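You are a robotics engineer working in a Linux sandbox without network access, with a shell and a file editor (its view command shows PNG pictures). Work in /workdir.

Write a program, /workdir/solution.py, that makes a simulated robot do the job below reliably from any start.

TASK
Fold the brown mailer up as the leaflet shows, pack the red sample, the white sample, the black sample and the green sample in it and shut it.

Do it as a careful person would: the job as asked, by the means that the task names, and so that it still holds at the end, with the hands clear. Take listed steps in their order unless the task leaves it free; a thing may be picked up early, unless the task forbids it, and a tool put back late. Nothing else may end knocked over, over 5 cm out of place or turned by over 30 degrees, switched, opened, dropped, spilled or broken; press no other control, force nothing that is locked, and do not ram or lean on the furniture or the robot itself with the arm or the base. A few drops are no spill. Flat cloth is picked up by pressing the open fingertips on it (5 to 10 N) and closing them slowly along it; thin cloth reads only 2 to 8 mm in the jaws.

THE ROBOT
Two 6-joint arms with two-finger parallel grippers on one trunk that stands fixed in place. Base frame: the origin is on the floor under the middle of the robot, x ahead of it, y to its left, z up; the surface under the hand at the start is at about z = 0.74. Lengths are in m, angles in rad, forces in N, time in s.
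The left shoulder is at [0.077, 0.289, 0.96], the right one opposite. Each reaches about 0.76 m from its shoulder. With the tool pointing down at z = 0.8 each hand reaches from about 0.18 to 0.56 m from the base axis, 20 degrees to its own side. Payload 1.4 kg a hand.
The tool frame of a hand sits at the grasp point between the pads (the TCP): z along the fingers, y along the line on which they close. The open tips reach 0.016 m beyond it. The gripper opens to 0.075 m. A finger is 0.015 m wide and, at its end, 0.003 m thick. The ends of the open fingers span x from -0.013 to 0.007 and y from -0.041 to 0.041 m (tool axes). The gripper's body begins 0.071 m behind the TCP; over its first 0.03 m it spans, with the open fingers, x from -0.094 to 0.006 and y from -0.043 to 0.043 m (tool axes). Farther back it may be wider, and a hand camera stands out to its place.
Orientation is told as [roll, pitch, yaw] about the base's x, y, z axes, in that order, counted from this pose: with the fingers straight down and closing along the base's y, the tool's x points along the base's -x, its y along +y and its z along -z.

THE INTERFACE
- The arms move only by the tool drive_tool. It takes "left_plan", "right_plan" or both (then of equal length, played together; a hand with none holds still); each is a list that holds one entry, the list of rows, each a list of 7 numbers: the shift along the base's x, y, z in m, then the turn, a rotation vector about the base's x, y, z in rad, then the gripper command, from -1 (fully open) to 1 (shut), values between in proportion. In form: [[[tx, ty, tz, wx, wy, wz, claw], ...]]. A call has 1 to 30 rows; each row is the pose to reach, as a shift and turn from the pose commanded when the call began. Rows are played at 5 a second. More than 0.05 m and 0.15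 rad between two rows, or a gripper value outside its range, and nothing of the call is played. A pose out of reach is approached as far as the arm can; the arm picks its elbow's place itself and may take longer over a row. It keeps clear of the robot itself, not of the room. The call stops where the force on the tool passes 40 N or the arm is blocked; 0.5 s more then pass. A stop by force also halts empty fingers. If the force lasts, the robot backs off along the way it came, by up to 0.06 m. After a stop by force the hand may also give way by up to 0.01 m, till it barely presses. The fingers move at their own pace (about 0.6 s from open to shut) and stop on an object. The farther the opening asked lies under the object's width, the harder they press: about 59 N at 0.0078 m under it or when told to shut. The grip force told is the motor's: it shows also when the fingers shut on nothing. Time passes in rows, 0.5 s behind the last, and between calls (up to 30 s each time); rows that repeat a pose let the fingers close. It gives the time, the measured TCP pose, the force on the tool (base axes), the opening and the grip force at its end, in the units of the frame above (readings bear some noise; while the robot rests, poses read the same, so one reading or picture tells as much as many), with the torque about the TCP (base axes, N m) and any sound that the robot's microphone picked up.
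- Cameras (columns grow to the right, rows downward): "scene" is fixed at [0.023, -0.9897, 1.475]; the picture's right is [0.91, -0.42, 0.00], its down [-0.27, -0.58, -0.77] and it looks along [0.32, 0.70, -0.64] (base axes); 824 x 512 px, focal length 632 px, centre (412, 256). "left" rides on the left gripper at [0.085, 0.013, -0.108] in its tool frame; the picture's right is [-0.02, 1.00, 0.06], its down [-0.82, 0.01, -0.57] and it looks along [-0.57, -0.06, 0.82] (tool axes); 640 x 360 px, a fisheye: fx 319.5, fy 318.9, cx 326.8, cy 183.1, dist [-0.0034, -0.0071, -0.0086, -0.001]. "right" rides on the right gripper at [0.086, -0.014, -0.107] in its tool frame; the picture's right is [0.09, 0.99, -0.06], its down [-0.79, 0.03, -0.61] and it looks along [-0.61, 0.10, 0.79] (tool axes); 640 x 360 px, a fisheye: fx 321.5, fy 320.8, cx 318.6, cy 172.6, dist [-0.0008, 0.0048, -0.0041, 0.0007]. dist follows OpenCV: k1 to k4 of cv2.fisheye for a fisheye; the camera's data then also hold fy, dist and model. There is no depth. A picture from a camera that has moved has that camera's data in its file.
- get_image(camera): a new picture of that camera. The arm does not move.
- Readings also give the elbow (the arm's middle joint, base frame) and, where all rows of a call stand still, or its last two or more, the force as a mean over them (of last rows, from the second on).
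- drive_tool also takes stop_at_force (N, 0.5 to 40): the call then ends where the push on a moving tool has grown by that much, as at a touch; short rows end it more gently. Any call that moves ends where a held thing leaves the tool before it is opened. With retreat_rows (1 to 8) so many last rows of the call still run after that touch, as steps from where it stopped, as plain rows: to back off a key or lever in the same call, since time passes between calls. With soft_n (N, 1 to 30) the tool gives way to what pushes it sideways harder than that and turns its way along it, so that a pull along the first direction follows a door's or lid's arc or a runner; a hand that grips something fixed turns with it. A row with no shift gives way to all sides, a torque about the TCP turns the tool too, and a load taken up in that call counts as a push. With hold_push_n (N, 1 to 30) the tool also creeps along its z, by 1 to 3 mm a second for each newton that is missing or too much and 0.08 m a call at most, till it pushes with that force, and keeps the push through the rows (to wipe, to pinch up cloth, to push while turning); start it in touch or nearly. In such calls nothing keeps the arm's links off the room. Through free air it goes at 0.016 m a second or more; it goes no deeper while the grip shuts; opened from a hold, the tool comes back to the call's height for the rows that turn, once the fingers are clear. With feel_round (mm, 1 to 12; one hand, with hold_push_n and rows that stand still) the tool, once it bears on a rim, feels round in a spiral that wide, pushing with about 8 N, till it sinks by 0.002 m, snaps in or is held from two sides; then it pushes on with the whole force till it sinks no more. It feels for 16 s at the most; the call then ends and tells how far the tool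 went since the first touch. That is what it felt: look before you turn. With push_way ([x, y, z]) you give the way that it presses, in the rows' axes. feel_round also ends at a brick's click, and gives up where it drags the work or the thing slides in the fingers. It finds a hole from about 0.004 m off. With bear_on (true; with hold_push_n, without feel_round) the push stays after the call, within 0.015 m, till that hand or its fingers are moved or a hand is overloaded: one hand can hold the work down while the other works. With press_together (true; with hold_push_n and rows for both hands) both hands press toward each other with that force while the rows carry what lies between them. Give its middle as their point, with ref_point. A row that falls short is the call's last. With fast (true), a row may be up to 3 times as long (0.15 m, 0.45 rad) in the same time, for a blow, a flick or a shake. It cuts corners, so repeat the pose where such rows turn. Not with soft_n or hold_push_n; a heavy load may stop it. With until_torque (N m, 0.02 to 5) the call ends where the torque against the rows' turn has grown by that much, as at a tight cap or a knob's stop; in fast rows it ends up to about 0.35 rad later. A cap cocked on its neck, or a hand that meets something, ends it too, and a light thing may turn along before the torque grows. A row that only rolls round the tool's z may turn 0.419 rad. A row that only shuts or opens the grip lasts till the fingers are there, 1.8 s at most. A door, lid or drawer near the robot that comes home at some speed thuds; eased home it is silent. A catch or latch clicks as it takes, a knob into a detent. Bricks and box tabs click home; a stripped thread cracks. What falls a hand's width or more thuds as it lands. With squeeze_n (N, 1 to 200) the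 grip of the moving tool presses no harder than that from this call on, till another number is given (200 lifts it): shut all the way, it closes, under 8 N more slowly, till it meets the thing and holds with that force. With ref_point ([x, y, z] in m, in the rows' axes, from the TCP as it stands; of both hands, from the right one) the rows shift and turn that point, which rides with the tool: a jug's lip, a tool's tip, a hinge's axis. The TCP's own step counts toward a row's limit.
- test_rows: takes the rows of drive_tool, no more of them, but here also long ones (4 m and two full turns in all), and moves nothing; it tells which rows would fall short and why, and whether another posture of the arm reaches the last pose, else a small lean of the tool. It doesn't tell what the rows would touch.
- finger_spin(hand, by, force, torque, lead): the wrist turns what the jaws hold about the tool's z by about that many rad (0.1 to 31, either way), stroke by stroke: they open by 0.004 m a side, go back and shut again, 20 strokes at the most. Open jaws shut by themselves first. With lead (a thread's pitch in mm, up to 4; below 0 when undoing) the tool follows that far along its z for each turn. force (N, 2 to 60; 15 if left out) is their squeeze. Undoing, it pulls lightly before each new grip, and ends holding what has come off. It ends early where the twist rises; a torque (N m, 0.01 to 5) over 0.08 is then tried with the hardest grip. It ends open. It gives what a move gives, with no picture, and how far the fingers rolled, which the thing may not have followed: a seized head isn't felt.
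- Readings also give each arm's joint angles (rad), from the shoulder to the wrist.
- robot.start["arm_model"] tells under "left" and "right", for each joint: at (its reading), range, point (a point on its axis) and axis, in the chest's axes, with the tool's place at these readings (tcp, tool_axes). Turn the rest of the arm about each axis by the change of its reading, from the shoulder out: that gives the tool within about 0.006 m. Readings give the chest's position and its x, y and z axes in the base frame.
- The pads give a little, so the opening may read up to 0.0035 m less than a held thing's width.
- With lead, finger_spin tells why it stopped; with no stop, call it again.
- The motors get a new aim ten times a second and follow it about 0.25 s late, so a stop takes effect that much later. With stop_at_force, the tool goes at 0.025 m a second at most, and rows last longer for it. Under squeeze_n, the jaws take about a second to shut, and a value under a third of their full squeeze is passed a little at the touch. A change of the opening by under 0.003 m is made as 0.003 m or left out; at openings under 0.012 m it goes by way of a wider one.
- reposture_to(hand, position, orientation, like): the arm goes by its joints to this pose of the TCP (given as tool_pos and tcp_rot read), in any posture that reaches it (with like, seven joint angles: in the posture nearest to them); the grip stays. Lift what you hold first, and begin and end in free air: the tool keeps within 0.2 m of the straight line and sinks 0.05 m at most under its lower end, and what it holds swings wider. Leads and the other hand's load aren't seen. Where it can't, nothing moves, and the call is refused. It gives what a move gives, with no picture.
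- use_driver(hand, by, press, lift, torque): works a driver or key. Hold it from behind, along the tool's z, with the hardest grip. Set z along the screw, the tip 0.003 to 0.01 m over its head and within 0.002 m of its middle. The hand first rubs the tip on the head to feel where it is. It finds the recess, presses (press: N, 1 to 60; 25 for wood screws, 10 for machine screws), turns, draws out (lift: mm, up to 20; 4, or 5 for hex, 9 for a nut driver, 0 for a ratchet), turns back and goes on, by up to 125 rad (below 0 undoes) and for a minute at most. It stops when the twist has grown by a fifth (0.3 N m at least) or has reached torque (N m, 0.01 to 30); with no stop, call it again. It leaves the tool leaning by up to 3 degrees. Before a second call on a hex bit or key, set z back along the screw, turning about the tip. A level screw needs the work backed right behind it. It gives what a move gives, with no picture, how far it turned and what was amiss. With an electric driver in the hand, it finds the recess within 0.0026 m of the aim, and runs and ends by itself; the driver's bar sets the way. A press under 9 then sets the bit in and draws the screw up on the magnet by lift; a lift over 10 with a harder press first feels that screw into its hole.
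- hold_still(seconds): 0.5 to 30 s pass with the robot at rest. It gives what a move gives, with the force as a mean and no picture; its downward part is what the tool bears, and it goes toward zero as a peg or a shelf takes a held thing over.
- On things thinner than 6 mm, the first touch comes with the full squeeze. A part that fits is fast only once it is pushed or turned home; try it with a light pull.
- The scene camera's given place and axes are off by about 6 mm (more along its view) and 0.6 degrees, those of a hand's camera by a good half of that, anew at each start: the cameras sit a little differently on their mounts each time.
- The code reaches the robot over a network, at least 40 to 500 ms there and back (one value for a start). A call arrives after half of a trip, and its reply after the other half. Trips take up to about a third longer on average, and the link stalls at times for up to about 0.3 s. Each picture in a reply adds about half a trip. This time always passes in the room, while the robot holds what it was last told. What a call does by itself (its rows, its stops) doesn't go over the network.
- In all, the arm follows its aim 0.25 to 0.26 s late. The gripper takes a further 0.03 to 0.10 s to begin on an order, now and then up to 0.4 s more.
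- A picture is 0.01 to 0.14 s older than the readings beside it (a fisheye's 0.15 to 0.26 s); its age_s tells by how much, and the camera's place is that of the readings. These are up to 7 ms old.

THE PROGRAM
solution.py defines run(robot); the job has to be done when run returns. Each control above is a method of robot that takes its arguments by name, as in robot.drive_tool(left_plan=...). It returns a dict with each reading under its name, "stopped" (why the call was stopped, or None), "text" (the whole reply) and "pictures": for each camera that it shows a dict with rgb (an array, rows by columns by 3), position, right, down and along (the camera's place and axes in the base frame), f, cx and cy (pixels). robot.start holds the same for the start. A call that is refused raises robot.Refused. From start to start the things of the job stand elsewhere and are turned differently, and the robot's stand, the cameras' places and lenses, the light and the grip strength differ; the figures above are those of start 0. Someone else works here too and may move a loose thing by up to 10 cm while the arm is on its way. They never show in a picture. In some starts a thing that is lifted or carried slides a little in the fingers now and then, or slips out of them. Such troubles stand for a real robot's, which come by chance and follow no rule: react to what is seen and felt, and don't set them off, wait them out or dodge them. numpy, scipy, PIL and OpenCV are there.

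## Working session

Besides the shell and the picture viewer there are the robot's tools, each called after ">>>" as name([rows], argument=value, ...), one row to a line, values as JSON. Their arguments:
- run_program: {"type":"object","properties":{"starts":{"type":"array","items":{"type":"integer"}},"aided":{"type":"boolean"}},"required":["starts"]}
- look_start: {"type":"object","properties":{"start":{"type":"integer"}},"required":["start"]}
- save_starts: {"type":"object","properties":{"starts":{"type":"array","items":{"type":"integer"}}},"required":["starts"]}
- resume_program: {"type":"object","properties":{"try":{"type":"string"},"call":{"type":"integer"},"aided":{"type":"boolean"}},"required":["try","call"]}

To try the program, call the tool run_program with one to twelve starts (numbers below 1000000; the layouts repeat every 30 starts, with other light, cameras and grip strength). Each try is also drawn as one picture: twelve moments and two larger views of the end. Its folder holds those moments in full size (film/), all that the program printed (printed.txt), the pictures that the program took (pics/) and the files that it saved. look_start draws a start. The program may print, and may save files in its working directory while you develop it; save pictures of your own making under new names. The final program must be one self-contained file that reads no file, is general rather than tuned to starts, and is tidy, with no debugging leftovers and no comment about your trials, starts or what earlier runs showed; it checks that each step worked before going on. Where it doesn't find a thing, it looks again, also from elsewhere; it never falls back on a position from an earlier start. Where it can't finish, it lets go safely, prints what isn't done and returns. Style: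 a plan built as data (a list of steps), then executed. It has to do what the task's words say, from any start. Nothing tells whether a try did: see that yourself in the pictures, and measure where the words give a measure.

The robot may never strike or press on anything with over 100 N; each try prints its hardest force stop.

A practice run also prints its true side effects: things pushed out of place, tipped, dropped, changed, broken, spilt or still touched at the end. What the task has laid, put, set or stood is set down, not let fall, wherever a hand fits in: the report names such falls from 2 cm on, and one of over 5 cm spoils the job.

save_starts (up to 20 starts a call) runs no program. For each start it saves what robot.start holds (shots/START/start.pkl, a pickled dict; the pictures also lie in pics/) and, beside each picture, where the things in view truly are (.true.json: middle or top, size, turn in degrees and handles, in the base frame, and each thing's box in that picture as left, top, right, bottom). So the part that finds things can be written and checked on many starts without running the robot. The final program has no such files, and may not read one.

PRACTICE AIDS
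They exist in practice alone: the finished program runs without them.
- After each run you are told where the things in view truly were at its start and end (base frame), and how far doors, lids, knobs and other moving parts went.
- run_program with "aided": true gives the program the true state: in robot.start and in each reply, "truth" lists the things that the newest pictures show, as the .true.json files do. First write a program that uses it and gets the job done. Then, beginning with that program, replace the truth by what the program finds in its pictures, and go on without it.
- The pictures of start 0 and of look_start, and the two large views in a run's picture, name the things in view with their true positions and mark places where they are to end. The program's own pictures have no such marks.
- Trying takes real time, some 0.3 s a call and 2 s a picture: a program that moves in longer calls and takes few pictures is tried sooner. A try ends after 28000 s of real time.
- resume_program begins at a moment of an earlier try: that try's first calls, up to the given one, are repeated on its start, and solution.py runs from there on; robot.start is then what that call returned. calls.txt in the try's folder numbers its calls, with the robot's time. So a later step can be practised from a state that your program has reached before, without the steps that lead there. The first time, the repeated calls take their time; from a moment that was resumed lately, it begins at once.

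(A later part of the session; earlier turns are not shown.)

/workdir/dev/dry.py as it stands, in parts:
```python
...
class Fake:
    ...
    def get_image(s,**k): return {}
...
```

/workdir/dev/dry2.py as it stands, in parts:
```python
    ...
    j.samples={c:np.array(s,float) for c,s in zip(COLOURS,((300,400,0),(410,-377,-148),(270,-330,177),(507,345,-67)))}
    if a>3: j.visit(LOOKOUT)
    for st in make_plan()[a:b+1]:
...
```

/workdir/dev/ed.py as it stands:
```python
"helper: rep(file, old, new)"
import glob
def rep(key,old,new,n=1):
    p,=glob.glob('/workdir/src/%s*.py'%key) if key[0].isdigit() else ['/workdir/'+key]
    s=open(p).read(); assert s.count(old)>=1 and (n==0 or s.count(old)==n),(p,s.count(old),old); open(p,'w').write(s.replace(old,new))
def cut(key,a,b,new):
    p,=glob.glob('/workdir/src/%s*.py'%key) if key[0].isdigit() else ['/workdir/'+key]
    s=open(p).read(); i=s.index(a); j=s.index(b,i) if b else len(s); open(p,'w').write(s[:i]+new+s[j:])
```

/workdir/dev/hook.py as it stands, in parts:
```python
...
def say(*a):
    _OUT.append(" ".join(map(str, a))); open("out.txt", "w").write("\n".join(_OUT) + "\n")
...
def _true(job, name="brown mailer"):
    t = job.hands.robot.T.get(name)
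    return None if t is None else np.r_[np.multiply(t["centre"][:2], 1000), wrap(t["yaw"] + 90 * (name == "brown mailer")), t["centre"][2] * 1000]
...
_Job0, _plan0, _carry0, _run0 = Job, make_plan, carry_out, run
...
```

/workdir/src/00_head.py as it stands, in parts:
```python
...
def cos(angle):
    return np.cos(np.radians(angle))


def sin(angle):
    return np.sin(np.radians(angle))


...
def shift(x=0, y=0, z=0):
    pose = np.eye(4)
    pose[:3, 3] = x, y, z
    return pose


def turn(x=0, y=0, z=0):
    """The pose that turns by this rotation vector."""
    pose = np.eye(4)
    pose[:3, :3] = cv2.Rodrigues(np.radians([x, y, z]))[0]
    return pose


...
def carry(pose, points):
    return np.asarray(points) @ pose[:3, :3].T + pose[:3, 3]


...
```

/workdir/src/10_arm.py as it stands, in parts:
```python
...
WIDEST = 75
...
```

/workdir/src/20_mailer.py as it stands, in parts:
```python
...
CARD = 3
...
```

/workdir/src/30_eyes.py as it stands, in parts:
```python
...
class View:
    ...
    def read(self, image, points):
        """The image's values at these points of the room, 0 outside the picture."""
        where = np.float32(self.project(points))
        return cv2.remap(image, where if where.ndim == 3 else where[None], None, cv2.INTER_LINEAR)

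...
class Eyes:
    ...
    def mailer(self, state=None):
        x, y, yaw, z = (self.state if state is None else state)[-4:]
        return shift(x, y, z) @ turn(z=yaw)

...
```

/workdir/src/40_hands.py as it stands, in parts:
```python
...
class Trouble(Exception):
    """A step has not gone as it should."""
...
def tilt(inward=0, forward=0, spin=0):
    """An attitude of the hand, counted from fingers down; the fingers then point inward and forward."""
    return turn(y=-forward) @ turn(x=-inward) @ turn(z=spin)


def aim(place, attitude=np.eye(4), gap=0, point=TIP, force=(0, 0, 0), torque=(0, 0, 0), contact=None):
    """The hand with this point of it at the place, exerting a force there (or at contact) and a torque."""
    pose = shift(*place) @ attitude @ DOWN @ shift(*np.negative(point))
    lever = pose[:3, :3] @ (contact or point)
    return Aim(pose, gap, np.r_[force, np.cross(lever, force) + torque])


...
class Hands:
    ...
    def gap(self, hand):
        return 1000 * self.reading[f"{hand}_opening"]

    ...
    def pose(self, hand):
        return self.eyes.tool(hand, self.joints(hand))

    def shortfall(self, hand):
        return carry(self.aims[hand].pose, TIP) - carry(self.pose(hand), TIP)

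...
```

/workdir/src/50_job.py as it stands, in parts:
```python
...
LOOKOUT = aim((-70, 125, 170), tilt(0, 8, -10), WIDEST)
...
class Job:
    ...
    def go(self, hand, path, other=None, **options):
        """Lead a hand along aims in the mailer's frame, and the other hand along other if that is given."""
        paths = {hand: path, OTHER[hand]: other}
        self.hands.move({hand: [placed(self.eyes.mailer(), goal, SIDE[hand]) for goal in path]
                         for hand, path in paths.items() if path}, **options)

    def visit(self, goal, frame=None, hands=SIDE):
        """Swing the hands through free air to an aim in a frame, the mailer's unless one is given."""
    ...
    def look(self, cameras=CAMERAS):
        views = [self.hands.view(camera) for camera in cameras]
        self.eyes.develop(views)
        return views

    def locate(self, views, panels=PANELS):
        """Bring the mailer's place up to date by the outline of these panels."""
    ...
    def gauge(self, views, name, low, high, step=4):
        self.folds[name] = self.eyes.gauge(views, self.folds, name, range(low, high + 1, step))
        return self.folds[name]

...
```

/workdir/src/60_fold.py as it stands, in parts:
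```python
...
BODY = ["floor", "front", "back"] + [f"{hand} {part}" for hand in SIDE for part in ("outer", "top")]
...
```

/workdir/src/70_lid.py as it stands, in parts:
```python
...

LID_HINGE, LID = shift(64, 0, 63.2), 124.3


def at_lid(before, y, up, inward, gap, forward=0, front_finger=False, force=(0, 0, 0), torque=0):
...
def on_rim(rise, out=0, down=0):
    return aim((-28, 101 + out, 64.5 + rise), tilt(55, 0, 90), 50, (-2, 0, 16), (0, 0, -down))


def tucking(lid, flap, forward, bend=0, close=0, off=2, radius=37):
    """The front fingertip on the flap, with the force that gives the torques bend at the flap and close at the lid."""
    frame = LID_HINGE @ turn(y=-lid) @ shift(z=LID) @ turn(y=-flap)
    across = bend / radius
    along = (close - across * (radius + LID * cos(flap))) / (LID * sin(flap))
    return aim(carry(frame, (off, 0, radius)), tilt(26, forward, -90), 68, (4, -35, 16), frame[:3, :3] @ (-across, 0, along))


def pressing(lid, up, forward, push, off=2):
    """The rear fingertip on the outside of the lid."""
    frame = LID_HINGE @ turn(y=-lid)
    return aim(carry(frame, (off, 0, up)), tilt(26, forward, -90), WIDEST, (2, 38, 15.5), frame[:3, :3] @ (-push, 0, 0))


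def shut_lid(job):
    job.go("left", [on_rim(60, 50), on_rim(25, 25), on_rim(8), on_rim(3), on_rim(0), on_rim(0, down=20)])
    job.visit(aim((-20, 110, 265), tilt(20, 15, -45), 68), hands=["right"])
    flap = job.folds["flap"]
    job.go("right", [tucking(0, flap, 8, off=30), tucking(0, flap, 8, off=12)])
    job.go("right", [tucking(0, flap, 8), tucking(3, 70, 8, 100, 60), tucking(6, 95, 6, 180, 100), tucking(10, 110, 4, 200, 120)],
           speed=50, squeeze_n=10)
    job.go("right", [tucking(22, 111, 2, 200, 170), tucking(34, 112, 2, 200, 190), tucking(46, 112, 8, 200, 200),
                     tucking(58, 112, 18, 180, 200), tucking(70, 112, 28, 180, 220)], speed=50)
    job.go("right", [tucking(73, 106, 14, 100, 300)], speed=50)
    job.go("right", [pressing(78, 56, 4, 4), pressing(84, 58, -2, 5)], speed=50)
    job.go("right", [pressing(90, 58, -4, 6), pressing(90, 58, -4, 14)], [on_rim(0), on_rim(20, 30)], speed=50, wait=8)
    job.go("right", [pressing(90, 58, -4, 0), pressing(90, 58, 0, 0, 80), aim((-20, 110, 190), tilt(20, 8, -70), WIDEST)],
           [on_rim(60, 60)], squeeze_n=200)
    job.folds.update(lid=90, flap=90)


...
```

```bash
cd /workdir && cat > dev/o <<'E'
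#!/bin/bash
# dev/o [run] [all]: anomalies in out.txt of a run (all its starts)
cd /workdir; r=${1:-$(ls -d runs/*/ | sort | tail -1 | sed 's,runs/,,; s,_.*,,')}; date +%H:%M
for d in $(ls -dv runs/${r}_*); do echo "== ${d#runs/}"; if [ -n "$2" ]; then cat $d/out.txt; else grep -v "heard: click, click\|gauge .* top\|^real\|Not done" $d/out.txt | awk '/^#/{if(f)print substr($0,1,30); f=0; l=$0; next}{print; f=1} END{print l}' | cut -c1-150; fi; done
E
dev/tr 059_start1 492 513; dev/tr 059_start2 455 476; dev/tr 059_start3 434 455;  dev/tr 059_start5 452 464; dev/tr 059_start8 418 430; dev/pics 059_start1 495-508
```

```text
492 shut_lid L -31,100,64 g50 F-2,0,22 R -66,-122,170 g74  |
494 visit R -19,-111,263 g68  |
495 shut_lid L -32,99,64 g50 F0,0,20 R 81,3,230 g68 F5,3,3  |
497 shut_lid R 50,1,186 g68 F-1,-2,9  | TK87 LID14
499 shut_lid R -31,1,83 g68 F-4,-1,4  | TK74 LID83 F91 M(384,2,739,2,0) red(419,-38,749,-87,0) whi(366,-44,749,-88,0) bla(414,43,749,92,0) gre(363,45,749,-88,0)
501 shut_lid L -28,100,62 g50 F-2,0,19 R -26,-3,70 g68 F-5,-2,2  | M(387,2,739,4,0) red(424,-38,749,-86,0) whi(370,-45,749,-86,0) bla(417,43,749,94,0) gre(365,44,749,-86,0) TK66
503 shut_lid R -32,-4,70 g75 F-3,-2,4  | LID86 TK49
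505 shut_lid L -27,129,88 g50 R -33,-5,69 g75 F-1,0,13  | TK42
506 shut_lid  |
508 shut_lid L -28,160,128 g50 R -20,-110,188 g75 F4,2,1  | LID55
510 visit L -71,124,169 g73 R -71,-125,170 g75  |

455 shut_lid L -28,101,64 g50 F0,0,20 R -67,-121,170 g75  |
457 visit R -19,-111,266 g69  |
458 shut_lid R 77,3,226 g69 F4,3,2  |
460 shut_lid R 47,1,182 g69 F-1,0,9  | TK95 LID14
462 shut_lid R -28,1,87 g69 F-5,-1,4  | M(384,-4,742,2,0) red(420,-43,753,92,0) whi(363,-49,753,-88,0) bla(414,36,753,-89,0) TK86 LID77
464 shut_lid R -27,-1,69 g69 F-6,-2,1  | M(386,-4,742,3,0) red(423,-43,753,93,0) whi(366,-50,753,-87,0) bla(416,36,753,-88,0) gre(363,38,753,93,0) TK80 LID81
466 shut_lid R -32,-1,70 g75 F-3,-1,4  | LID86 TK53
468 shut_lid L -28,128,88 g50 R -33,-2,70 g75 F0,1,14  | TK44
469 shut_lid  |
471 shut_lid L -28,158,127 g50 R -20,-112,189 g75  | LID55
473 visit L -70,125,169 g75 R -72,-126,168 g75  |

434 shut_lid L -29,99,63 g49 F-2,0,19 R -66,-123,169 g73  |
436 visit R -20,-110,263 g67  |
437 shut_lid R 76,4,223 g67 F4,4,2  |
439 shut_lid R 47,2,184 g67 F-2,-1,10  | TK88 LID15
441 shut_lid L -25,100,61 g49 F0,1,17 R -25,-5,81 g67 F-4,0,3  | M(390,3,733,3,0) red(426,-36,743,92,0) whi(421,45,743,94,0) bla(369,46,743,-87,0) gre(371,-42,743,-88,0) TK74 LID83
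443 shut_lid R -25,-5,69 g67 F-4,-2,0  | TK67
445 shut_lid R -32,-4,70 g75 F-2,-1,4  | LID86 TK48
447 shut_lid L -28,129,87 g49 R -33,-5,69 g75 F0,1,14  | TK41
448 shut_lid  |
450 shut_lid L -29,158,129 g49 R -19,-111,189 g75  | LID55
452 visit L -71,125,170 g72 R -71,-125,169 g75  |

452 shut_lid L -28,100,64 g50 F-1,1,22 R -65,-126,171 g75  |
454 visit R -21,-110,265 g69  |
455 shut_lid R 78,6,227 g69 F5,4,2  |
457 shut_lid R 48,2,177 g69 F-5,-3,6  | TK105 LID13
459 shut_lid R -23,1,84 g69  | LID79 red(416,-39,759,-89,0)
461 shut_lid R -24,1,69 g69  | whi(361,-45,759,93,0) LID82 TK96
463 shut_lid R -30,1,68 g75  | LID89 TK91

418 shut_lid L -31,98,66 g50 F-1,0,22 R -67,-122,172 g75  |
420 visit R -19,-112,265 g69  |
421 shut_lid R 84,3,227 g69 F6,3,2  |
423 shut_lid R 47,0,182 g69 F-3,-2,8  | TK92 LID14
425 shut_lid R -17,2,93 g69  | M(389,-5,748,1,0) red(421,37,759,91,0) whi(419,-45,759,-89,0) bla(370,-50,759,91,0) TK109 LID67
427 shut_lid L -29,98,65 g50 F0,1,19 R -20,3,77 g69 F-5,-2,3  | TK103 LID70
429 shut_lid R -28,1,70 g75 F-1,0,4  | LID85 TK94
```

View /workdir/tmp/a.png

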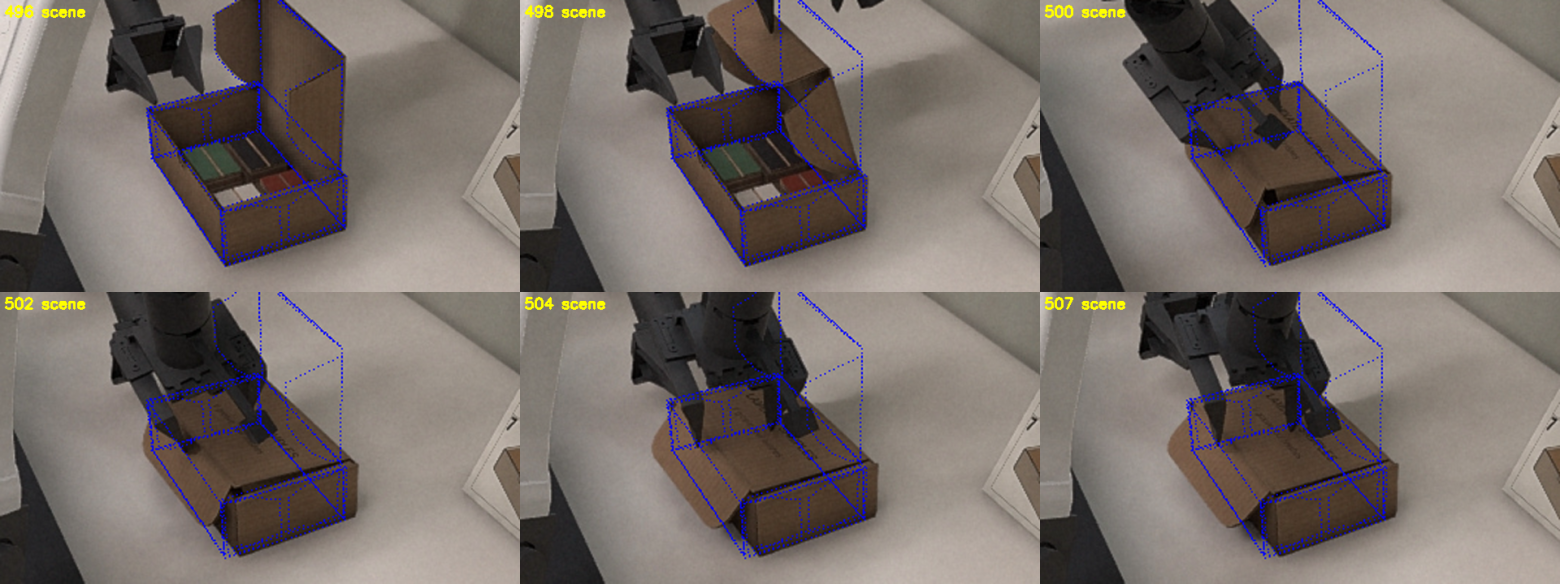

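```bash
cd /workdir && cat > tmp/p.py <<'E'
exec(open('dev/ed.py').read())
cut('70','def tucking(','def pressing(','''def tucking(lid, flap, forward, bend=0, close=0, off=2, radius=41):
    """The front fingertip on the flap, with the force that gives the torques bend at the flap and close at the lid."""
    frame = LID_HINGE @ turn(y=-lid) @ shift(z=LID) @ turn(y=-flap)
    across = bend / radius
    along = (close - across * (radius + LID * cos(flap))) / (LID * sin(flap))
    return aim(carry(frame, (off, 0, radius)), tilt(26, forward, -90), WIDEST, (4, -38.5, 16),
               frame[:3, :3] @ (-across, 0, along))


''')
cut('70','def shut_lid(','''    job.go("right", [pressing(78''','''def bend_flap(job, bend=200):
    """Push on the flap, harder or less hard, till the finger is where it should be. Returns the torque that takes."""
    for _ in range(6):
        goal = tucking(48, 117, -6, bend, 180)
        job.go("right", [goal], speed=50, wait=0.2)
        lag = job.hands.shortfall("right") @ job.eyes.mailer()[:3, :3] @ (cos(15), 0, -sin(15))
        if abs(lag) < 2.5:
            return bend
        bend += np.clip(7 * lag, -50, 70)
    raise Trouble("the flap does not bend")


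def shut_lid(job):
    job.go("left", [on_rim(60, 50), on_rim(25, 25), on_rim(8), on_rim(3), on_rim(0), on_rim(0, down=24)])
    job.visit(aim((-20, 110, 265), tilt(20, 15, -45), WIDEST), hands=["right"])
    flap = job.folds["flap"]
    job.go("right", [tucking(0, flap, 8, off=30), tucking(0, flap, 8, off=12)])
    job.go("right", [tucking(0, flap, 8), tucking(14, flap + 4, 6, 60, 190), tucking(22, 68, 3, 130, 200),
                     tucking(30, 85, 0, 180, 200), tucking(38, 99, -3, 190, 200), tucking(45, 109, -6, 200, 200)], speed=50)
    bend = bend_flap(job)
    job.go("right", [tucking(58, 117, 3, bend, 220), tucking(70, 116, 15, bend, 240)], speed=50)
    job.go("right", [tucking(74, 106, 14, 100, 300)], speed=50)
''')
E
python tmp/p.py; python dev/dry2.py 380,0,0 392,8,2 steps=17-17
cat > tmp/fine.py <<'E'

_go0 = _Job0.go
def _go(job, hand, path, other=None, **k):
    if k.get("speed") != 50 or other: return _go0(job, hand, path, other, **k)
    for p in path:
        _go0(job, hand, [p], **k); r = job.hands.robot; r.get_image(camera="scene")
        a, w = r.T["brown mailer lid"]["now"], r.T["brown mailer tuck flap"]["now"]; b = r.T["brown mailer back wall"]["now"]
        t = _true(job); M = shift(t[0], t[1], job.eyes.state[-1]) @ turn(z=t[2])
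        F = M @ LID_HINGE @ turn(y=-a - b + 90) @ shift(z=LID)
        P = job.hands.pose("right")
        say("a%.0f w%.0f" % (a, w), "front", np.int32(carry(inv(F @ turn(y=-w)) @ P, (4, 38.5, 16)))[::2], "rear", np.int32(carry(inv(F) @ P, (4, -38.5, 16)))[::2], "short", np.int32(job.hands.shortfall("right")), "F", np.int32(p.wrench[:3:2]*10), "box", np.int32(t[:3]))
_Job0.go = _go
TRIES = 1
E
dev/build from=059_start1:491 tmp/fine.py
```

```text
resume runs/059_start1 491 step 17/workdir/src/70_lid.py:75: RuntimeWarning: invalid value encountered in scalar divide
  along = (close - across * (radius + LID * cos(flap))) / (LID * sin(flap))
/workdir/dev/dry2.py:42: RuntimeWarning: invalid value encountered in cast
  q,sp=joints_for(h,row[h].pose); q2=q+joint_torques(h,q,row[h].wrench)/JOINT_STIFFNESS; lim=min(lim,(min(sp,*(q2-JOINT_RANGE[0]),*(JOINT_RANGE[1]-q2)),i,h,str(np.int32(q2))))
Traceback (most recent call last):
  File "/workdir/dev/dry2.py", line 56, in <module>
    st.act(j,*st.arguments)
    ~~~~~~^^^^^^^^^^^^^^^^^
  File "/workdir/src/70_lid.py", line 102, in shut_lid
    job.go("right", [tucking(0, flap, 8, off=30), tucking(0, flap, 8, off=12)])
    ~~~~~~^^^^^^^^^^^^^^^^^^^^^^^^^^^^^^^^^^^^^^^^^^^^^^^^^^^^^^^^^^^^^^^^^^^^^
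  File "/workdir/src/50_job.py", line 27, in go
    self.hands.move({hand: [placed(self.eyes.mailer(), goal, SIDE[hand]) for goal in path]
    ~~~~~~~~~~~~~~~^^^^^^^^^^^^^^^^^^^^^^^^^^^^^^^^^^^^^^^^^^^^^^^^^^^^^^^^^^^^^^^^^^^^^^^
  File "/workdir/src/40_hands.py", line 99, in move
    rows = self.play(rows, options)
  File "/workdir/dev/dry2.py", line 46, in play
    return play0(self,rows,options)
  File "/workdir/src/40_hands.py", line 116, in play
    count = 1 + int(max(strides(last[hand], poses[hand], 49, 8.4) for hand in row))
                ~~~^^^^^^^^^^^^^^^^^^^^^^^^^^^^^^^^^^^^^^^^^^^^^^^^^^^^^^^^^^^^^^^^
ValueError: cannot convert float NaN to integer
```

>>> resume_program(try="059_start1", call=491, aided=true)

```text
start 1: the program ran to its end; ended at 792 s after 35 calls; force stops 1, the hardest at 40 N; side effects: none; picture: runs/060_start1/film.png
truly, at the start (base frame, m): brown mailer middle [0.304, 0.044, 0.739], turned -83.0 degrees; red sample middle [0.472, -0.157, 0.746], turned 152.0 degrees; brown mailer inside top [0.308, 0.044, 0.74], turned -83.0 degrees; white sample middle [0.412, -0.257, 0.746], turned 75.0 degrees; black sample middle [0.478, 0.32, 0.746], turned 55.0 degrees; green sample middle [0.326, 0.365, 0.746], turned -145.0 degrees; brown mailer left outer wall middle [0.288, 0.178, 0.739], turned to 0.0 degrees (shut 90.0, open 0.0); brown mailer left wall top middle [0.284, 0.212, 0.739], turned to 0.0 degrees (shut 90.0, open 0.0); brown mailer left inner wall middle [0.28, 0.246, 0.739], turned to 0.0 degrees (shut 90.0, open 0.0); brown mailer left back ear middle [0.383, 0.182, 0.739], turned to 0.0 degrees (shut 90.0, open 0.0); brown mailer right front ear middle [0.225, -0.095, 0.739],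 turned to -0.0 degrees (shut 90.0, open 0.0); brown mailer right outer wall middle [0.32, -0.09, 0.739], turned to 0.0 degrees (shut 90.0, open 0.0); brown mailer left front ear middle [0.195, 0.16, 0.739], turned to -0.0 degrees (shut 90.0, open 0.0); brown mailer front wall middle [0.209, 0.033, 0.739], turned to 0.0 degrees (shut 90.0, open 0.0); brown mailer right wall top middle [0.324, -0.125, 0.739], turned to 0.0 degrees (shut 90.0, open 0.0); brown mailer back wall middle [0.399, 0.055, 0.739], turned to -0.0 degrees (shut 90.0, open 0.0)
truly, at the end (base frame, m): brown mailer middle [0.379, -0.005, 0.739], turned -88.0 degrees; red sample middle [0.413, -0.047, 0.749], turned -88.0 degrees; brown mailer inside top [0.383, -0.005, 0.74], turned -88.0 degrees; white sample middle [0.361, -0.051, 0.749], turned -88.0 degrees; black sample middle [0.409, 0.034, 0.749], turned 92.0 degrees; green sample middle [0.359, 0.038, 0.749], turned -88.0 degrees; brown mailer right lid wing middle [0.404, -0.095, 0.856], turned to 92.4 degrees (shut 90.0, open 0.0); brown mailer left lid wing middle [0.399, 0.086, 0.856], turned to 92.6 degrees (shut 90.0, open 0.0); brown mailer tuck flap middle [0.378, -0.005, 0.922], turned to 69.5 degrees (shut 90.0, open 0.0); brown mailer right wall top middle [0.382, -0.105, 0.801], turned to 93.4 degrees (shut 90.0, open 0.0); brown mailer left wall top middle [0.376, 0.095, 0.801], turned to 93.4 degrees (shut 90.0, open 0.0); brown mailer right front ear middle [0.346, -0.106, 0.769], turned to 89.6 degrees (shut 90.0, open 0.0); brown mailer left front ear middle [0.341, 0.094, 0.769], turned to 89.6 degrees (shut 90.0, open 0.0); brown mailer right outer wall middle [0.382, -0.109, 0.77], turned to 89.6 degrees (shut 90.0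, open 0.0); brown mailer left outer wall middle [0.376, 0.098, 0.77], turned to 89.6 degrees (shut 90.0, open 0.0); brown mailer right inner wall middle [0.382, -0.101, 0.77], turned to 85.9 degrees (shut 90.0, open 0.0)
truly, parts that move: brown mailer left outer wall turns from 90 (shut) to 0 (open) degrees: 0 at the start, 0 to 90.4 on the way, 89.6 at the end; brown mailer left wall top turns from 90 (shut) to 0 (open) degrees: 0 at the start, 0 to 98.5 on the way, 93.4 at the end; brown mailer left inner wall turns from 90 (shut) to 0 (open) degrees: 0 at the start, 0 to 108.7 on the way, 86 at the end; brown mailer left back ear turns from 90 (shut) to 0 (open) degrees: 0 at the start, 0 to 93.1 on the way, 89.6 at the end; brown mailer right front ear turns from 90 (shut) to 0 (open) degrees: -0 at the start, -0 to 90.8 on the way, 89.6 at the end; brown mailer right outer wall turns from 90 (shut) to 0 (open) degrees: 0 at the start, 0 to 90.4 on the way, 89.6 at the end; brown mailer left front ear turns from 90 (shut) to 0 (open) degrees: -0 at the start, -0 to 90.1 on the way, 89.6 at the end; brown mailer front wall turns from 90 (shut) to 0 (open) degrees: 0 at the start, 0 to 89.5 on the way, 89.5 at the end
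shut the lid: the flap does not bend
Not done: shut the lid
```

```bash
cd /workdir && dev/o
```

```text
11:50
== 060_start1
a1 w45 front [ 4 39] rear [51 40] short [ 0 -1  0] F [0 0] box [380   2   0]
a13 w53 front [ 0 40] rear [44 16] short [-1 -1  2] F [ -7 -12] box [380   2   0]
a19 w74 front [ 1 39] rear [36 -6] short [-6  0  0] F [  6 -31] box [380   2   0]
a28 w91 front [ 2 38] rear [ 31 -31] short [-7  0 -3] F [ 20 -38] box [380   2   0]
a39 w102 front [ 1 36] rear [ 21 -56] short [-2  0  0] F [ 28 -37] box [380   2   0]
a47 w111 front [ 1 35] rear [ 13 -72] short [-2  0  0] F [ 36 -36] box [380   2   0]
a44 w120 front [ 1 46] rear [  9 -80] short [-4  0 -1] F [ 41 -34] box [380   2   0]
a40 w122 front [ 1 53] rear [  7 -81] short [-6  0  0] F [ 34 -31] box [380   2   0]
a36 w121 front [ 0 62] rear [  4 -82] short [-7 -1  0] F [ 24 -27] box [380   2   1]
a35 w120 front [ 0 63] rear [  4 -81] short [-6 -1  0] F [ 13 -23] box [380   2   1]
a35 w120 front [ 0 63] rear [  3 -81] short [-6 -1  0] F [  3 -18] box [380   2   1]
a35 w120 front [ 1 63] rear [  2 -80] short [-4 -2  0] F [ -6 -14] box [380   2   1]
!! shut the lid: the flap does not bend
#526 792s 17 shut the lid | [3
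#526 792s 17 shut the lid | [380   2   1 741] err[ 1.   7.4 -1.   1.6] F90 B91 LID16 TK70 lW93 lfe90 lbe90 lO90 lT93 lI86 rW92 rfe90 rO90 rT93 rI86
```

```bash
cd /workdir && cat > tmp/p.py <<'E'
exec(open('dev/ed.py').read())
cut('70','def bend_flap(','''    job.go("right", [pressing(78''','''def forking(lid, flap, bend, close=200, radius=40):
    """The front fingertip on the flap and the rear one on the lid, each pushing square on its panel."""
    slant = np.degrees(np.arcsin((radius * sin(flap) + CARD) / (WIDEST + 2)))
    by_front = bend * (1 + LID * cos(flap) / radius)
    up = LID + radius * cos(flap) - WIDEST * cos(slant)
    front = tucking(lid, flap, lid + slant - 90, bend, by_front, radius=radius)
    return front._replace(wrench=front.wrench + pressing(lid, up, lid + slant - 90, (close - by_front) / up).wrench)


def shut_lid(job):
    job.go("left", [on_rim(60, 50), on_rim(25, 25), on_rim(8), on_rim(3), on_rim(0), on_rim(0, down=22)])
    job.visit(aim((-20, 110, 265), tilt(20, 15, -45), WIDEST), hands=["right"])
    flap = job.folds["flap"]
    job.go("right", [tucking(0, flap, 8, off=30), tucking(0, flap, 8, off=12)])
    job.go("right", [tucking(0, flap, 8), tucking(14, flap + 4, 6, 60, 190), tucking(22, 66, 3, 120, 200),
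                     tucking(30, 80, 0, 170, 200), tucking(39, 93, -3, 185, 200), tucking(48, 101, -5, 190, 200)], speed=50)
    for bend in (200, 240, 280, 320):
        job.go("right", [forking(54, 112, bend)], speed=50)
        if job.hands.shortfall("right") @ job.eyes.mailer()[:3, :3] @ (cos(14), 0, -sin(14)) < 2:
            break
    else:
        raise Trouble("the flap does not bend")
    job.go("right", [forking(62, 112, bend), forking(70, 112, bend, 220)], speed=50)
    job.go("right", [forking(75, 106, 100, 220, 30)], speed=50)
''')
E
python tmp/p.py; sed -i 's/^    if a>3: j.visit(LOOKOUT)/    if a>3: j.visit(LOOKOUT)\n    if a>16: j.folds["flap"]=44/' dev/dry2.py; python dev/dry2.py 380,0,0 392,8,2 steps=17-17
dev/build from=059_start1:491 tmp/fine.py
```

```text
== 380,0,0 42s 13 calls
== 392,8,2 42s 13 calls
resume runs/059_start1 491 step 17
```

>>> resume_program(try="059_start1", call=491, aided=true)

```text
start 1: the program ran to its end; ended at 809 s after 48 calls; force stops 0; side effects: none; picture: runs/061_start1/film.png
truly, at the start (base frame, m): brown mailer middle [0.304, 0.044, 0.739], turned -83.0 degrees; red sample middle [0.472, -0.157, 0.746], turned 152.0 degrees; brown mailer inside top [0.308, 0.044, 0.74], turned -83.0 degrees; white sample middle [0.412, -0.257, 0.746], turned 75.0 degrees; black sample middle [0.478, 0.32, 0.746], turned 55.0 degrees; green sample middle [0.326, 0.365, 0.746], turned -145.0 degrees; brown mailer left outer wall middle [0.288, 0.178, 0.739], turned to 0.0 degrees (shut 90.0, open 0.0); brown mailer left wall top middle [0.284, 0.212, 0.739], turned to 0.0 degrees (shut 90.0, open 0.0); brown mailer left inner wall middle [0.28, 0.246, 0.739], turned to 0.0 degrees (shut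 90.0, open 0.0); brown mailer left back ear middle [0.383, 0.182, 0.739], turned to 0.0 degrees (shut 90.0, open 0.0); brown mailer right front ear middle [0.225, -0.095, 0.739], turned to -0.0 degrees (shut 90.0, open 0.0); brown mailer right outer wall middle [0.32, -0.09, 0.739], turned to 0.0 degrees (shut 90.0, open 0.0); brown mailer left front ear middle [0.195, 0.16, 0.739], turned to -0.0 degrees (shut 90.0, open 0.0); brown mailer front wall middle [0.209, 0.033, 0.739], turned to 0.0 degrees (shut 90.0, open 0.0); brown mailer right wall top middle [0.324, -0.125, 0.739], turned to 0.0 degrees (shut 90.0, open 0.0); brown mailer back wall middle [0.399, 0.055, 0.739], turned to -0.0 degrees (shut 90.0, open 0.0)
truly, at the end (base frame, m): brown mailer middle [0.38, 0.002, 0.739], turned -89.0 degrees; white sample middle [0.363, -0.044, 0.749], turned -89.0 degrees; green sample middle [0.361, 0.045, 0.749], turned -89.0 degrees; brown mailer left lid wing middle [0.375, 0.093, 0.801], turned to 92.7 degrees (shut 90.0, open 0.0); brown mailer left wall top middle [0.379, 0.102, 0.801], turned to 93.4 degrees (shut 90.0, open 0.0); brown mailer right lid wing middle [0.376, -0.089, 0.801], turned to 92.5 degrees (shut 90.0, open 0.0); brown mailer right wall top middle [0.381, -0.098, 0.801], turned to 93.4 degrees (shut 90.0, open 0.0); brown mailer tuck flap middle [0.323, 0.001, 0.816], turned to 102.5 degrees (shut 90.0, open 0.0); brown mailer left outer wall middle [0.379, 0.105, 0.77], turned to 89.6 degrees (shut 90.0, open 0.0); brown mailer right outer wall middle [0.382, -0.102, 0.77], turned to 89.6 degrees (shut 90.0, open 0.0); brown mailer left inner wall middle [0.379, 0.098, 0.77], turned to 85.9 degrees (shut 90.0, open 0.0); brown mailer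 lid middle [0.385, 0.002, 0.823], turned to 69.1 degrees (shut 90.0, open 0.0); brown mailer front wall middle [0.316, 0.001, 0.77], turned to 89.4 degrees (shut 90.0, open 0.0); brown mailer back wall middle [0.444, 0.002, 0.77], turned to 90.9 degrees (shut 90.0, open 0.0); leaflet middle [0.681, -0.316, 0.87], turned -88.0 degrees; white spirit bottle middle [0.462, -0.54, 0.86], turned -41.0 degrees
truly, parts that move: brown mailer left outer wall turns from 90 (shut) to 0 (open) degrees: 0 at the start, 0 to 89.7 on the way, 89.6 at the end; brown mailer left wall top turns from 90 (shut) to 0 (open) degrees: 0 at the start, 0 to 93.5 on the way, 93.4 at the end; brown mailer left inner wall turns from 90 (shut) to 0 (open) degrees: 0 at the start, 0 to 85.9 on the way, 85.9 at the end; brown mailer left back ear turns from 90 (shut) to 0 (open) degrees: 0 at the start, 0 to 0 on the way, 0 at the end; brown mailer right front ear turns from 90 (shut) to 0 (open) degrees: -0 at the start, -0 to -0 on the way, -0 at the end; brown mailer right outer wall turns from 90 (shut) to 0 (open) degrees: 0 at the start, 0 to 89.6 on the way, 89.6 at the end; brown mailer left front ear turns from 90 (shut) to 0 (open) degrees: -0 at the start, -0 to -0 on the way, -0 at the end; brown mailer front wall turns from 90 (shut) to 0 (open) degrees: 0 at the start, 0 to 89.5 on the way, 89.4 at the end
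shut the lid: it does not look done
Not done: shut the lid
```

```bash
cd /workdir && dev/o
```

```text
11:53
== 061_start1
a1 w45 front [ 4 39] rear [51 40] short [ 0 -2  0] F [0 0] box [380   2   0]
a12 w53 front [ 3 39] rear [46 16] short [-1 -1  2] F [ -7 -12] box [380   2   0]
a19 w71 front [ 2 38] rear [38 -6] short [-5 -1  0] F [  4 -29] box [380   2   0]
a27 w85 front [ 3 36] rear [ 32 -27] short [-7 -1 -3] F [ 18 -37] box [380   2   0]
a39 w96 front [ 1 34] rear [ 22 -52] short [-4  0 -2] F [ 27 -35] box [380   2   0]
a49 w102 front [ 1 34] rear [ 11 -68] short [-2  0 -1] F [ 34 -32] box [380   2   0]
a56 w101 front [ 1 33] rear [  2 -72] short [ 6  0 -2] F [ 18 -53] box [380   2   0]
a56 w101 front [ 1 32] rear [  3 -73] short [ 5  0 -3] F [ 27 -57] box [380   2   0]
a57 w104 front [ 0 33] rear [  3 -75] short [ 3  0 -1] F [ 35 -60] box [380   2   0]
a58 w109 front [ 0 32] rear [  4 -79] short [0 0 1] F [ 44 -64] box [380   2   0]
a67 w112 front [ 0 32] rear [  4 -81] short [-1  0  2] F [ 53 -57] box [380   2   1]
a76 w112 front [ 0 33] rear [  3 -82] short [-2  0  2] F [ 59 -53] box [380   2   1]
a73 w112 front [ 2 33] rear [  2 -78] short [-2  0  0] F [ 20 -46] box [380   2   1]
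a69 w110 front [ 5 33] rear [  0 -75] short [-7 -3 -3] F [ -8 -39] box [380   2   1]
a69 w109 front [ 5 26] rear [  0 -75] short [-11  -2  -7] F [ -5 -49] box [380   2   1]
!! shut the lid: it does not look done
#539 809s 17 shut the lid | [3
#539 809s 17 shut the lid | [381   2   1 741] err[0.5 0.2 0.  1.6] F89 B91 LID69 TK102 lW93 lO90 lT93 rW92 rO90 rT93
```

```bash
cd /workdir && dev/tr 061 522 540; dev/pics 061 526-532
```

```text
522 _go R -17,2,72 g74 F-1,0,4  |
524 _go R -20,3,78 g74  | LID69
526 _go R -20,2,80 g74 F-2,-3,7  | TK109
528 _go L -29,129,88 g50 R -21,0,79 g75 F-2,-1,17  |
529 _go  |
530 _go L -26,160,129 g50 R -23,-110,189 g74  | TK102
531 visit L -71,124,170 g73 R -72,-125,168 g74  |
535 let_go R -76,-125,166 g74  |
536 let_go L -87,125,279 g73  |
537 let_go R -90,-124,277 g74  |
538 visit L -68,126,168 g73 R -89,-124,278 g74  |
539 visit R -68,-128,169 g74  |
```

View /workdir/tmp/a.png

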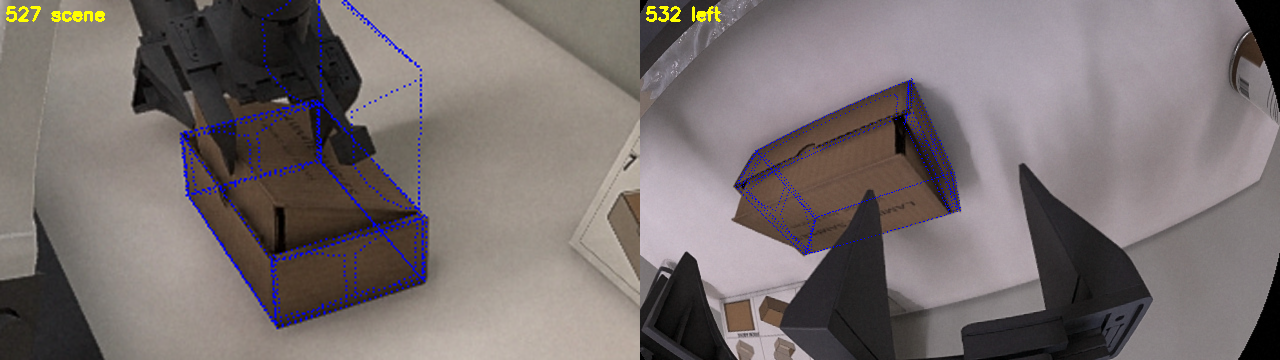

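```bash
cd /workdir && cat > tmp/p.py <<'E'
exec(open('dev/ed.py').read())
cut('70','def pressing(','def forking(','''def pressing(lid, up, forward, push, pull=0, off=2):
    """The rear fingertip on the outside of the lid."""
    frame = LID_HINGE @ turn(y=-lid)
    return aim(carry(frame, (off, 0, up)), tilt(26, forward, -90), WIDEST, (2, 38, 15.5), frame[:3, :3] @ (-push, 0, pull))


''')
cut('70','def shut_lid(',None,'''def tuck_flap(job):
    """Lead the lid down by its flap and bend that on the way, so that it comes down behind the front wall."""
    job.go("left", [on_rim(60, 50), on_rim(25, 25), on_rim(12), on_rim(6), on_rim(2), on_rim(0), on_rim(0, down=22)])
    job.visit(aim((-20, 110, 265), tilt(20, 15, -45), WIDEST), hands=["right"])
    lid, flap = job.folds["lid"], job.folds["flap"]
    job.go("right", [tucking(lid, flap, 8, off=30), tucking(lid, flap, 8, off=12)])
    job.go("right", [tucking(lid + (48 - lid) * down, flap + (110 - flap) * bent, *rest) for down, bent, *rest in (
        (0, 0, 8), (0.29, 0.06, 6, 60, 190), (0.46, 0.33, 3, 120, 200), (0.62, 0.55, 0, 170, 200),
        (0.81, 0.77, -3, 185, 200), (1, 1, -4, 200, 200))], speed=50)
    for bend in (230, 270, 310, 350):
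        job.go("right", [forking(54, 112, bend)], speed=50)
        if job.hands.shortfall("right") @ job.eyes.mailer()[:3, :3] @ (cos(14), 0, -sin(14)) < 2:
            break
    else:
        raise Trouble("the flap does not bend")
    job.go("right", [forking(62, 112, bend), forking(72, 112, bend, 220)], speed=50)
    job.go("right", [pressing(78, 52, 6, 5, 1), pressing(80, 66, 2, 4, 4), pressing(85, 66, -2, 4, 2)], speed=50)
    job.go("right", [pressing(90, 66, -4, 6)], [on_rim(0), on_rim(20, 30), on_rim(60, 60)], speed=80)


def shut_lid(job):
    if job.folds["flap"] < 88:
        tuck_flap(job)
    else:
        job.visit(ABOVE_LID, hands=["right"])
        job.go("right", [pressing(job.folds["lid"], 75, 0, 0, off=off) for off in (50, 20, 2)] + [pressing(90, 70, -4, 6)], speed=50)
    job.go("right", [pressing(90, 66, -4, 14)], speed=50, wait=8)
    job.go("right", [pressing(90, 66, -4, 0), pressing(90, 66, 0, 0, off=80), ABOVE_LID])


def lid_is_shut(job):
    job.visit(LOOKOUT)
    views = job.look()
    job.gauge(views, "lid", 0, 90, 5)
    job.locate(views, BODY)
    return job.gauge(views, "lid", 0, 92, 2) > 85


''')
rep('70','''LID_HINGE, LID = shift(64, 0, 63.2), 124.3
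''','''LID_HINGE, LID = shift(64, 0, 63.2), 124.3
ABOVE_LID = aim((-20, 110, 190), tilt(20, 8, -70), WIDEST)
''')
E
python tmp/p.py; python dev/dry2.py 380,0,0 392,8,2 steps=17-17
dev/build from=059_start1:491 tmp/fine.py
```

```text
== 380,0,0 43s 13 calls
== 392,8,2 43s 13 calls
resume runs/059_start1 491 step 17
```

>>> resume_program(try="059_start1", call=491, aided=true)

```text
start 1: the program ran to its end; ended at 808 s after 44 calls; force stops 0; side effects: none; picture: runs/062_start1/film.png
truly, at the start (base frame, m): brown mailer middle [0.304, 0.044, 0.739], turned -83.0 degrees; red sample middle [0.472, -0.157, 0.746], turned 152.0 degrees; brown mailer inside top [0.308, 0.044, 0.74], turned -83.0 degrees; white sample middle [0.412, -0.257, 0.746], turned 75.0 degrees; black sample middle [0.478, 0.32, 0.746], turned 55.0 degrees; green sample middle [0.326, 0.365, 0.746], turned -145.0 degrees; brown mailer left outer wall middle [0.288, 0.178, 0.739], turned to 0.0 degrees (shut 90.0, open 0.0); brown mailer left wall top middle [0.284, 0.212, 0.739], turned to 0.0 degrees (shut 90.0, open 0.0); brown mailer left inner wall middle [0.28, 0.246, 0.739], turned to 0.0 degrees (shut 90.0, open 0.0); brown mailer left back ear middle [0.383, 0.182, 0.739], turned to 0.0 degrees (shut 90.0, open 0.0); brown mailer right front ear middle [0.225, -0.095, 0.739], turned to -0.0 degrees (shut 90.0, open 0.0); brown mailer right outer wall middle [0.32, -0.09, 0.739], turned to 0.0 degrees (shut 90.0, open 0.0); brown mailer left front ear middle [0.195, 0.16, 0.739], turned to -0.0 degrees (shut 90.0, open 0.0); brown mailer front wall middle [0.209, 0.033, 0.739], turned to 0.0 degrees (shut 90.0, open 0.0); brown mailer right wall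 top middle [0.324, -0.125, 0.739], turned to 0.0 degrees (shut 90.0, open 0.0); brown mailer back wall middle [0.399, 0.055, 0.739], turned to -0.0 degrees (shut 90.0, open 0.0)
truly, at the end (base frame, m): brown mailer left wall top middle [0.378, 0.094, 0.801], turned to 93.5 degrees (shut 90.0, open 0.0); brown mailer right wall top middle [0.352, -0.104, 0.801], turned to 93.4 degrees (shut 90.0, open 0.0); brown mailer left lid wing middle [0.377, 0.085, 0.776], turned to 92.7 degrees (shut 90.0, open 0.0); brown mailer right lid wing middle [0.353, -0.095, 0.776], turned to 92.5 degrees (shut 90.0, open 0.0); brown mailer left outer wall middle [0.379, 0.098, 0.77], turned to 89.6 degrees (shut 90.0, open 0.0); brown mailer right outer wall middle [0.351, -0.108, 0.77], turned to 89.6 degrees (shut 90.0, open 0.0); brown mailer left inner wall middle [0.378, 0.091, 0.77], turned to 85.9 degrees (shut 90.0, open 0.0); brown mailer right inner wall middle [0.352, -0.101, 0.77], turned to 85.9 degrees (shut 90.0, open 0.0); brown mailer lid middle [0.366, -0.005, 0.799], turned to 91.3 degrees (shut 90.0, open 0.0); brown mailer front wall middle [0.301, 0.004, 0.77], turned to 89.4 degrees (shut 90.0, open 0.0); brown mailer tuck flap middle [0.304, 0.003, 0.769], turned to 88.2 degrees (shut 90.0, open 0.0); brown mailer back wall middle [0.428, -0.013, 0.77], turned to 90.8 degrees (shut 90.0, open 0.0)
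truly, parts that move: brown mailer left outer wall turns from 90 (shut) to 0 (open) degrees: 0 at the start, 0 to 89.7 on the way, 89.6 at the end; brown mailer left wall top turns from 90 (shut) to 0 (open) degrees: 0 at the start, 0 to 93.5 on the way, 93.5 at the end; brown mailer left inner wall turns from 90 (shut) to 0 (open) degrees: 0 at the start, 0 to 85.9 on the way, 85.9 at the end; brown mailer left back ear turns from 90 (shut) to 0 (open) degrees: 0 at the start, 0 to 0 on the way, 0 at the end; brown mailer right front ear turns from 90 (shut) to 0 (open) degrees: -0 at the start, -0 to -0 on the way, -0 at the end; brown mailer right outer wall turns from 90 (shut) to 0 (open) degrees: 0 at the start, 0 to 89.6 on the way, 89.6 at the end; brown mailer left front ear turns from 90 (shut) to 0 (open) degrees: -0 at the start, -0 to -0 on the way, -0 at the end; brown mailer front wall turns from 90 (shut) to 0 (open) degrees: 0 at the start, 0 to 89.5 on the way, 89.4 at the end
shut the lid: it does not look done
Not done: shut the lid
```

```bash
cd /workdir && dev/o
```

```text
11:58
== 062_start1
a0 w45 front [ 4 40] rear [50 41] short [ 0 -1  0] F [0 0] box [380   2   0]
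a13 w53 front [ 3 38] rear [47 15] short [-1 -1  2] F [ -7 -12] box [380   2   0]
a20 w70 front [ 2 37] rear [39 -6] short [-5 -1  0] F [  5 -29] box [380   2   0]
a26 w85 front [ 2 35] rear [ 34 -26] short [-9  0 -5] F [ 18 -37] box [380   2   0]
a39 w98 front [ 2 34] rear [ 21 -54] short [-3  0  0] F [ 27 -36] box [380   2   0]
a49 w112 front [ 1 34] rear [ 13 -73] short [-2  0 -1] F [ 38 -34] box [380   2   0]
a51 w111 front [ 2 41] rear [  3 -77] short [ 0  0 -2] F [ 24 -56] box [380   2   0]
a60 w114 front [ 2 41] rear [  3 -79] short [-1  0 -1] F [ 32 -52] box [380   2   0]
a70 w115 front [ 1 41] rear [  3 -80] short [-2  0  0] F [ 39 -50] box [380   2   0]
a67 w113 front [ 6 38] rear [  0 -76] short [-4 -2 -5] F [-20 -46] box [380   2   0]
a83 w96 front [9 2] rear [  4 -66] short [7 3 0] F [-46 -32] box [365  -5  -7]
a91 w89 front [ 13 -10] rear [  1 -62] short [11  6  5] F [-23 -38] box [365  -5  -8]
a91 w88 front [ 12 -11] rear [  0 -62] short [11  7  0] F [   0 -140] box [365  -5  -8]
   gauge lid 75 true 91.3
   gauge lid 54 true 91.3
!! shut the lid: it does not look done
#535 808s 17 shut the lid | [3
#535 808s 17 shut the lid | [365  -5  -7 741] F89 B91 LID91 TK88 lW93 lO90 lT94 lI86 rW92 rO90 rT93 rI86
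```

```bash
cd /workdir && cat > tmp/p.py <<'E'
exec(open('dev/ed.py').read())
cut('70','def tucking(','def tuck_flap(','''def tucking(lid, flap, forward, bend=0, close=0, off=2):
    """The front fingertip on the flap, with the force that gives the torques bend at the flap and close at the lid."""
    frame = LID_HINGE @ turn(y=-lid) @ shift(z=LID) @ turn(y=-flap)
    across = bend / TUCK_AT
    along = (close - across * (TUCK_AT + LID * cos(flap))) / (LID * sin(flap))
    return aim(carry(frame, (off, 0, TUCK_AT)), tilt(26, forward, -90), FORK, (4, -FORK / 2 - 1, 16),
               frame[:3, :3] @ (-across, 0, along))


def pressing(lid, forward, push, gap=WIDEST, off=2):
    """The rear fingertip on the middle of the lid."""
    frame = LID_HINGE @ turn(y=-lid)
    return aim(carry(frame, (off, 0, LID / 2)), tilt(26, forward, -90), gap, (4, gap / 2 + 1, 16),
               frame[:3, :3] @ (-push, 0, 0))


def forking(lid, bend, push=3.7):
    """The front fingertip on the bent flap and the rear one on the lid, each pushing square on its panel."""
    front = tucking(lid, 112, lid - 51, bend, -bend / 6)
    return front._replace(wrench=front.wrench + pressing(lid, lid - 51, push, FORK).wrench)


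''')
rep('70','''ABOVE_LID =''','''TUCK_AT, FORK = 40, 62
ABOVE_LID =''')
rep('70','forking(54, 112, bend)','forking(54, bend)')
rep('70','(1, 1, -4, 200, 200)','(1, 1, 2, 200, 200)')
rep('70','(0.81, 0.77, -3,','(0.81, 0.77, 0,')
cut('70','''    job.go("right", [forking(62''','def lid_is_shut','''    job.go("right", [forking(62, bend), forking(73, bend, 4.5)], speed=50)
    job.go("right", [pressing(76, 14, 4.5), pressing(80, 6, 5), pressing(85, 0, 5)], speed=50)
    job.go("right", [pressing(90, -4, 6)], [on_rim(0), on_rim(20, 30), on_rim(60, 60)], speed=80)


def shut_lid(job):
    if job.folds["flap"] < 88:
        tuck_flap(job)
    else:
        job.visit(ABOVE_LID, hands=["right"])
        job.go("right", [pressing(job.folds["lid"], 0, 0, off=off) for off in (50, 20, 2)] + [pressing(90, -4, 6)], speed=50)
    job.go("right", [pressing(90, -4, 14)], speed=50, wait=8)
    job.go("right", [pressing(90, -4, 0), pressing(90, 0, 0, off=80), ABOVE_LID])


''')
rep('tmp/fine.py','P = job.hands.pose("right")','P = job.hands.pose("right"); g = job.hands.gap("right") / 2 + 1')
rep('tmp/fine.py','38.5','g',0)
E
python tmp/p.py; python dev/dry2.py 380,0,0 392,8,2 steps=17-17
dev/build from=059_start1:491 tmp/fine.py
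```

```text
== 380,0,0 43s 13 calls
== 392,8,2 43s 13 calls
resume runs/059_start1 491 step 17
```

>>> resume_program(try="059_start1", call=491, aided=true)

```text
start 1: the program ran to its end; ended at 808 s after 44 calls; force stops 0; side effects: none; picture: runs/063_start1/film.png
truly, at the start (base frame, m): brown mailer middle [0.304, 0.044, 0.739], turned -83.0 degrees; red sample middle [0.472, -0.157, 0.746], turned 152.0 degrees; brown mailer inside top [0.308, 0.044, 0.74], turned -83.0 degrees; white sample middle [0.412, -0.257, 0.746], turned 75.0 degrees; black sample middle [0.478, 0.32, 0.746], turned 55.0 degrees; green sample middle [0.326, 0.365, 0.746], turned -145.0 degrees; brown mailer left outer wall middle [0.288, 0.178, 0.739], turned to 0.0 degrees (shut 90.0, open 0.0); brown mailer left wall top middle [0.284, 0.212, 0.739], turned to 0.0 degrees (shut 90.0, open 0.0); brown mailer left inner wall middle [0.28, 0.246, 0.739], turned to 0.0 degrees (shut 90.0, open 0.0); brown mailer left back ear middle [0.383, 0.182, 0.739], turned to 0.0 degrees (shut 90.0, open 0.0); brown mailer right front ear middle [0.225, -0.095, 0.739], turned to -0.0 degrees (shut 90.0, open 0.0); brown mailer right outer wall middle [0.32, -0.09, 0.739], turned to 0.0 degrees (shut 90.0, open 0.0); brown mailer left front ear middle [0.195, 0.16, 0.739], turned to -0.0 degrees (shut 90.0, open 0.0); brown mailer front wall middle [0.209, 0.033, 0.739], turned to 0.0 degrees (shut 90.0, open 0.0); brown mailer right wall top middle [0.324, -0.125, 0.739], turned to 0.0 degrees (shut 90.0, open 0.0); brown mailer back wall middle [0.399, 0.055, 0.739], turned to -0.0 degrees (shut 90.0, open 0.0)
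truly, at the end (base frame, m): brown mailer left wall top middle [0.379, 0.102, 0.801], turned to 93.4 degrees (shut 90.0, open 0.0); brown mailer right wall top middle [0.381, -0.098, 0.801], turned to 93.4 degrees (shut 90.0, open 0.0); brown mailer left lid wing middle [0.379, 0.093, 0.776], turned to 92.7 degrees (shut 90.0, open 0.0); brown mailer right lid wing middle [0.381, -0.089, 0.776], turned to 92.5 degrees (shut 90.0, open 0.0); brown mailer left outer wall middle [0.379, 0.105, 0.77], turned to 89.6 degrees (shut 90.0, open 0.0); brown mailer left inner wall middle [0.379, 0.098, 0.77], turned to 85.9 degrees (shut 90.0, open 0.0); brown mailer right outer wall middle [0.381, -0.102, 0.77], turned to 89.6 degrees (shut 90.0, open 0.0); brown mailer right inner wall middle [0.381, -0.094, 0.77], turned to 85.9 degrees (shut 90.0, open 0.0); brown mailer lid middle [0.38, 0.002, 0.799], turned to 90.9 degrees (shut 90.0, open 0.0); brown mailer front wall middle [0.315, 0.001, 0.77], turned to 89.2 degrees (shut 90.0, open 0.0); brown mailer tuck flap middle [0.318, 0.001, 0.769], turned to 88.7 degrees (shut 90.0, open 0.0); brown mailer back wall middle [0.443, 0.003, 0.77], turned to 91.2 degrees (shut 90.0, open 0.0); leaflet middle [0.681, -0.316, 0.87], turned -88.0 degrees
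truly, parts that move: brown mailer left outer wall turns from 90 (shut) to 0 (open) degrees: 0 at the start, 0 to 90.1 on the way, 89.6 at the end; brown mailer left wall top turns from 90 (shut) to 0 (open) degrees: 0 at the start, 0 to 93.5 on the way, 93.4 at the end; brown mailer left inner wall turns from 90 (shut) to 0 (open) degrees: 0 at the start, 0 to 85.9 on the way, 85.9 at the end; brown mailer left back ear turns from 90 (shut) to 0 (open) degrees: 0 at the start, 0 to 0 on the way, 0 at the end; brown mailer right front ear turns from 90 (shut) to 0 (open) degrees: -0 at the start, -0 to -0 on the way, -0 at the end; brown mailer right outer wall turns from 90 (shut) to 0 (open) degrees: 0 at the start, 0 to 89.6 on the way, 89.6 at the end; brown mailer left front ear turns from 90 (shut) to 0 (open) degrees: -0 at the start, -0 to -0 on the way, -0 at the end; brown mailer front wall turns from 90 (shut) to 0 (open) degrees: 0 at the start, 0 to 89.5 on the way, 89.2 at the end
shut the lid: it does not look done
Not done: shut the lid
```

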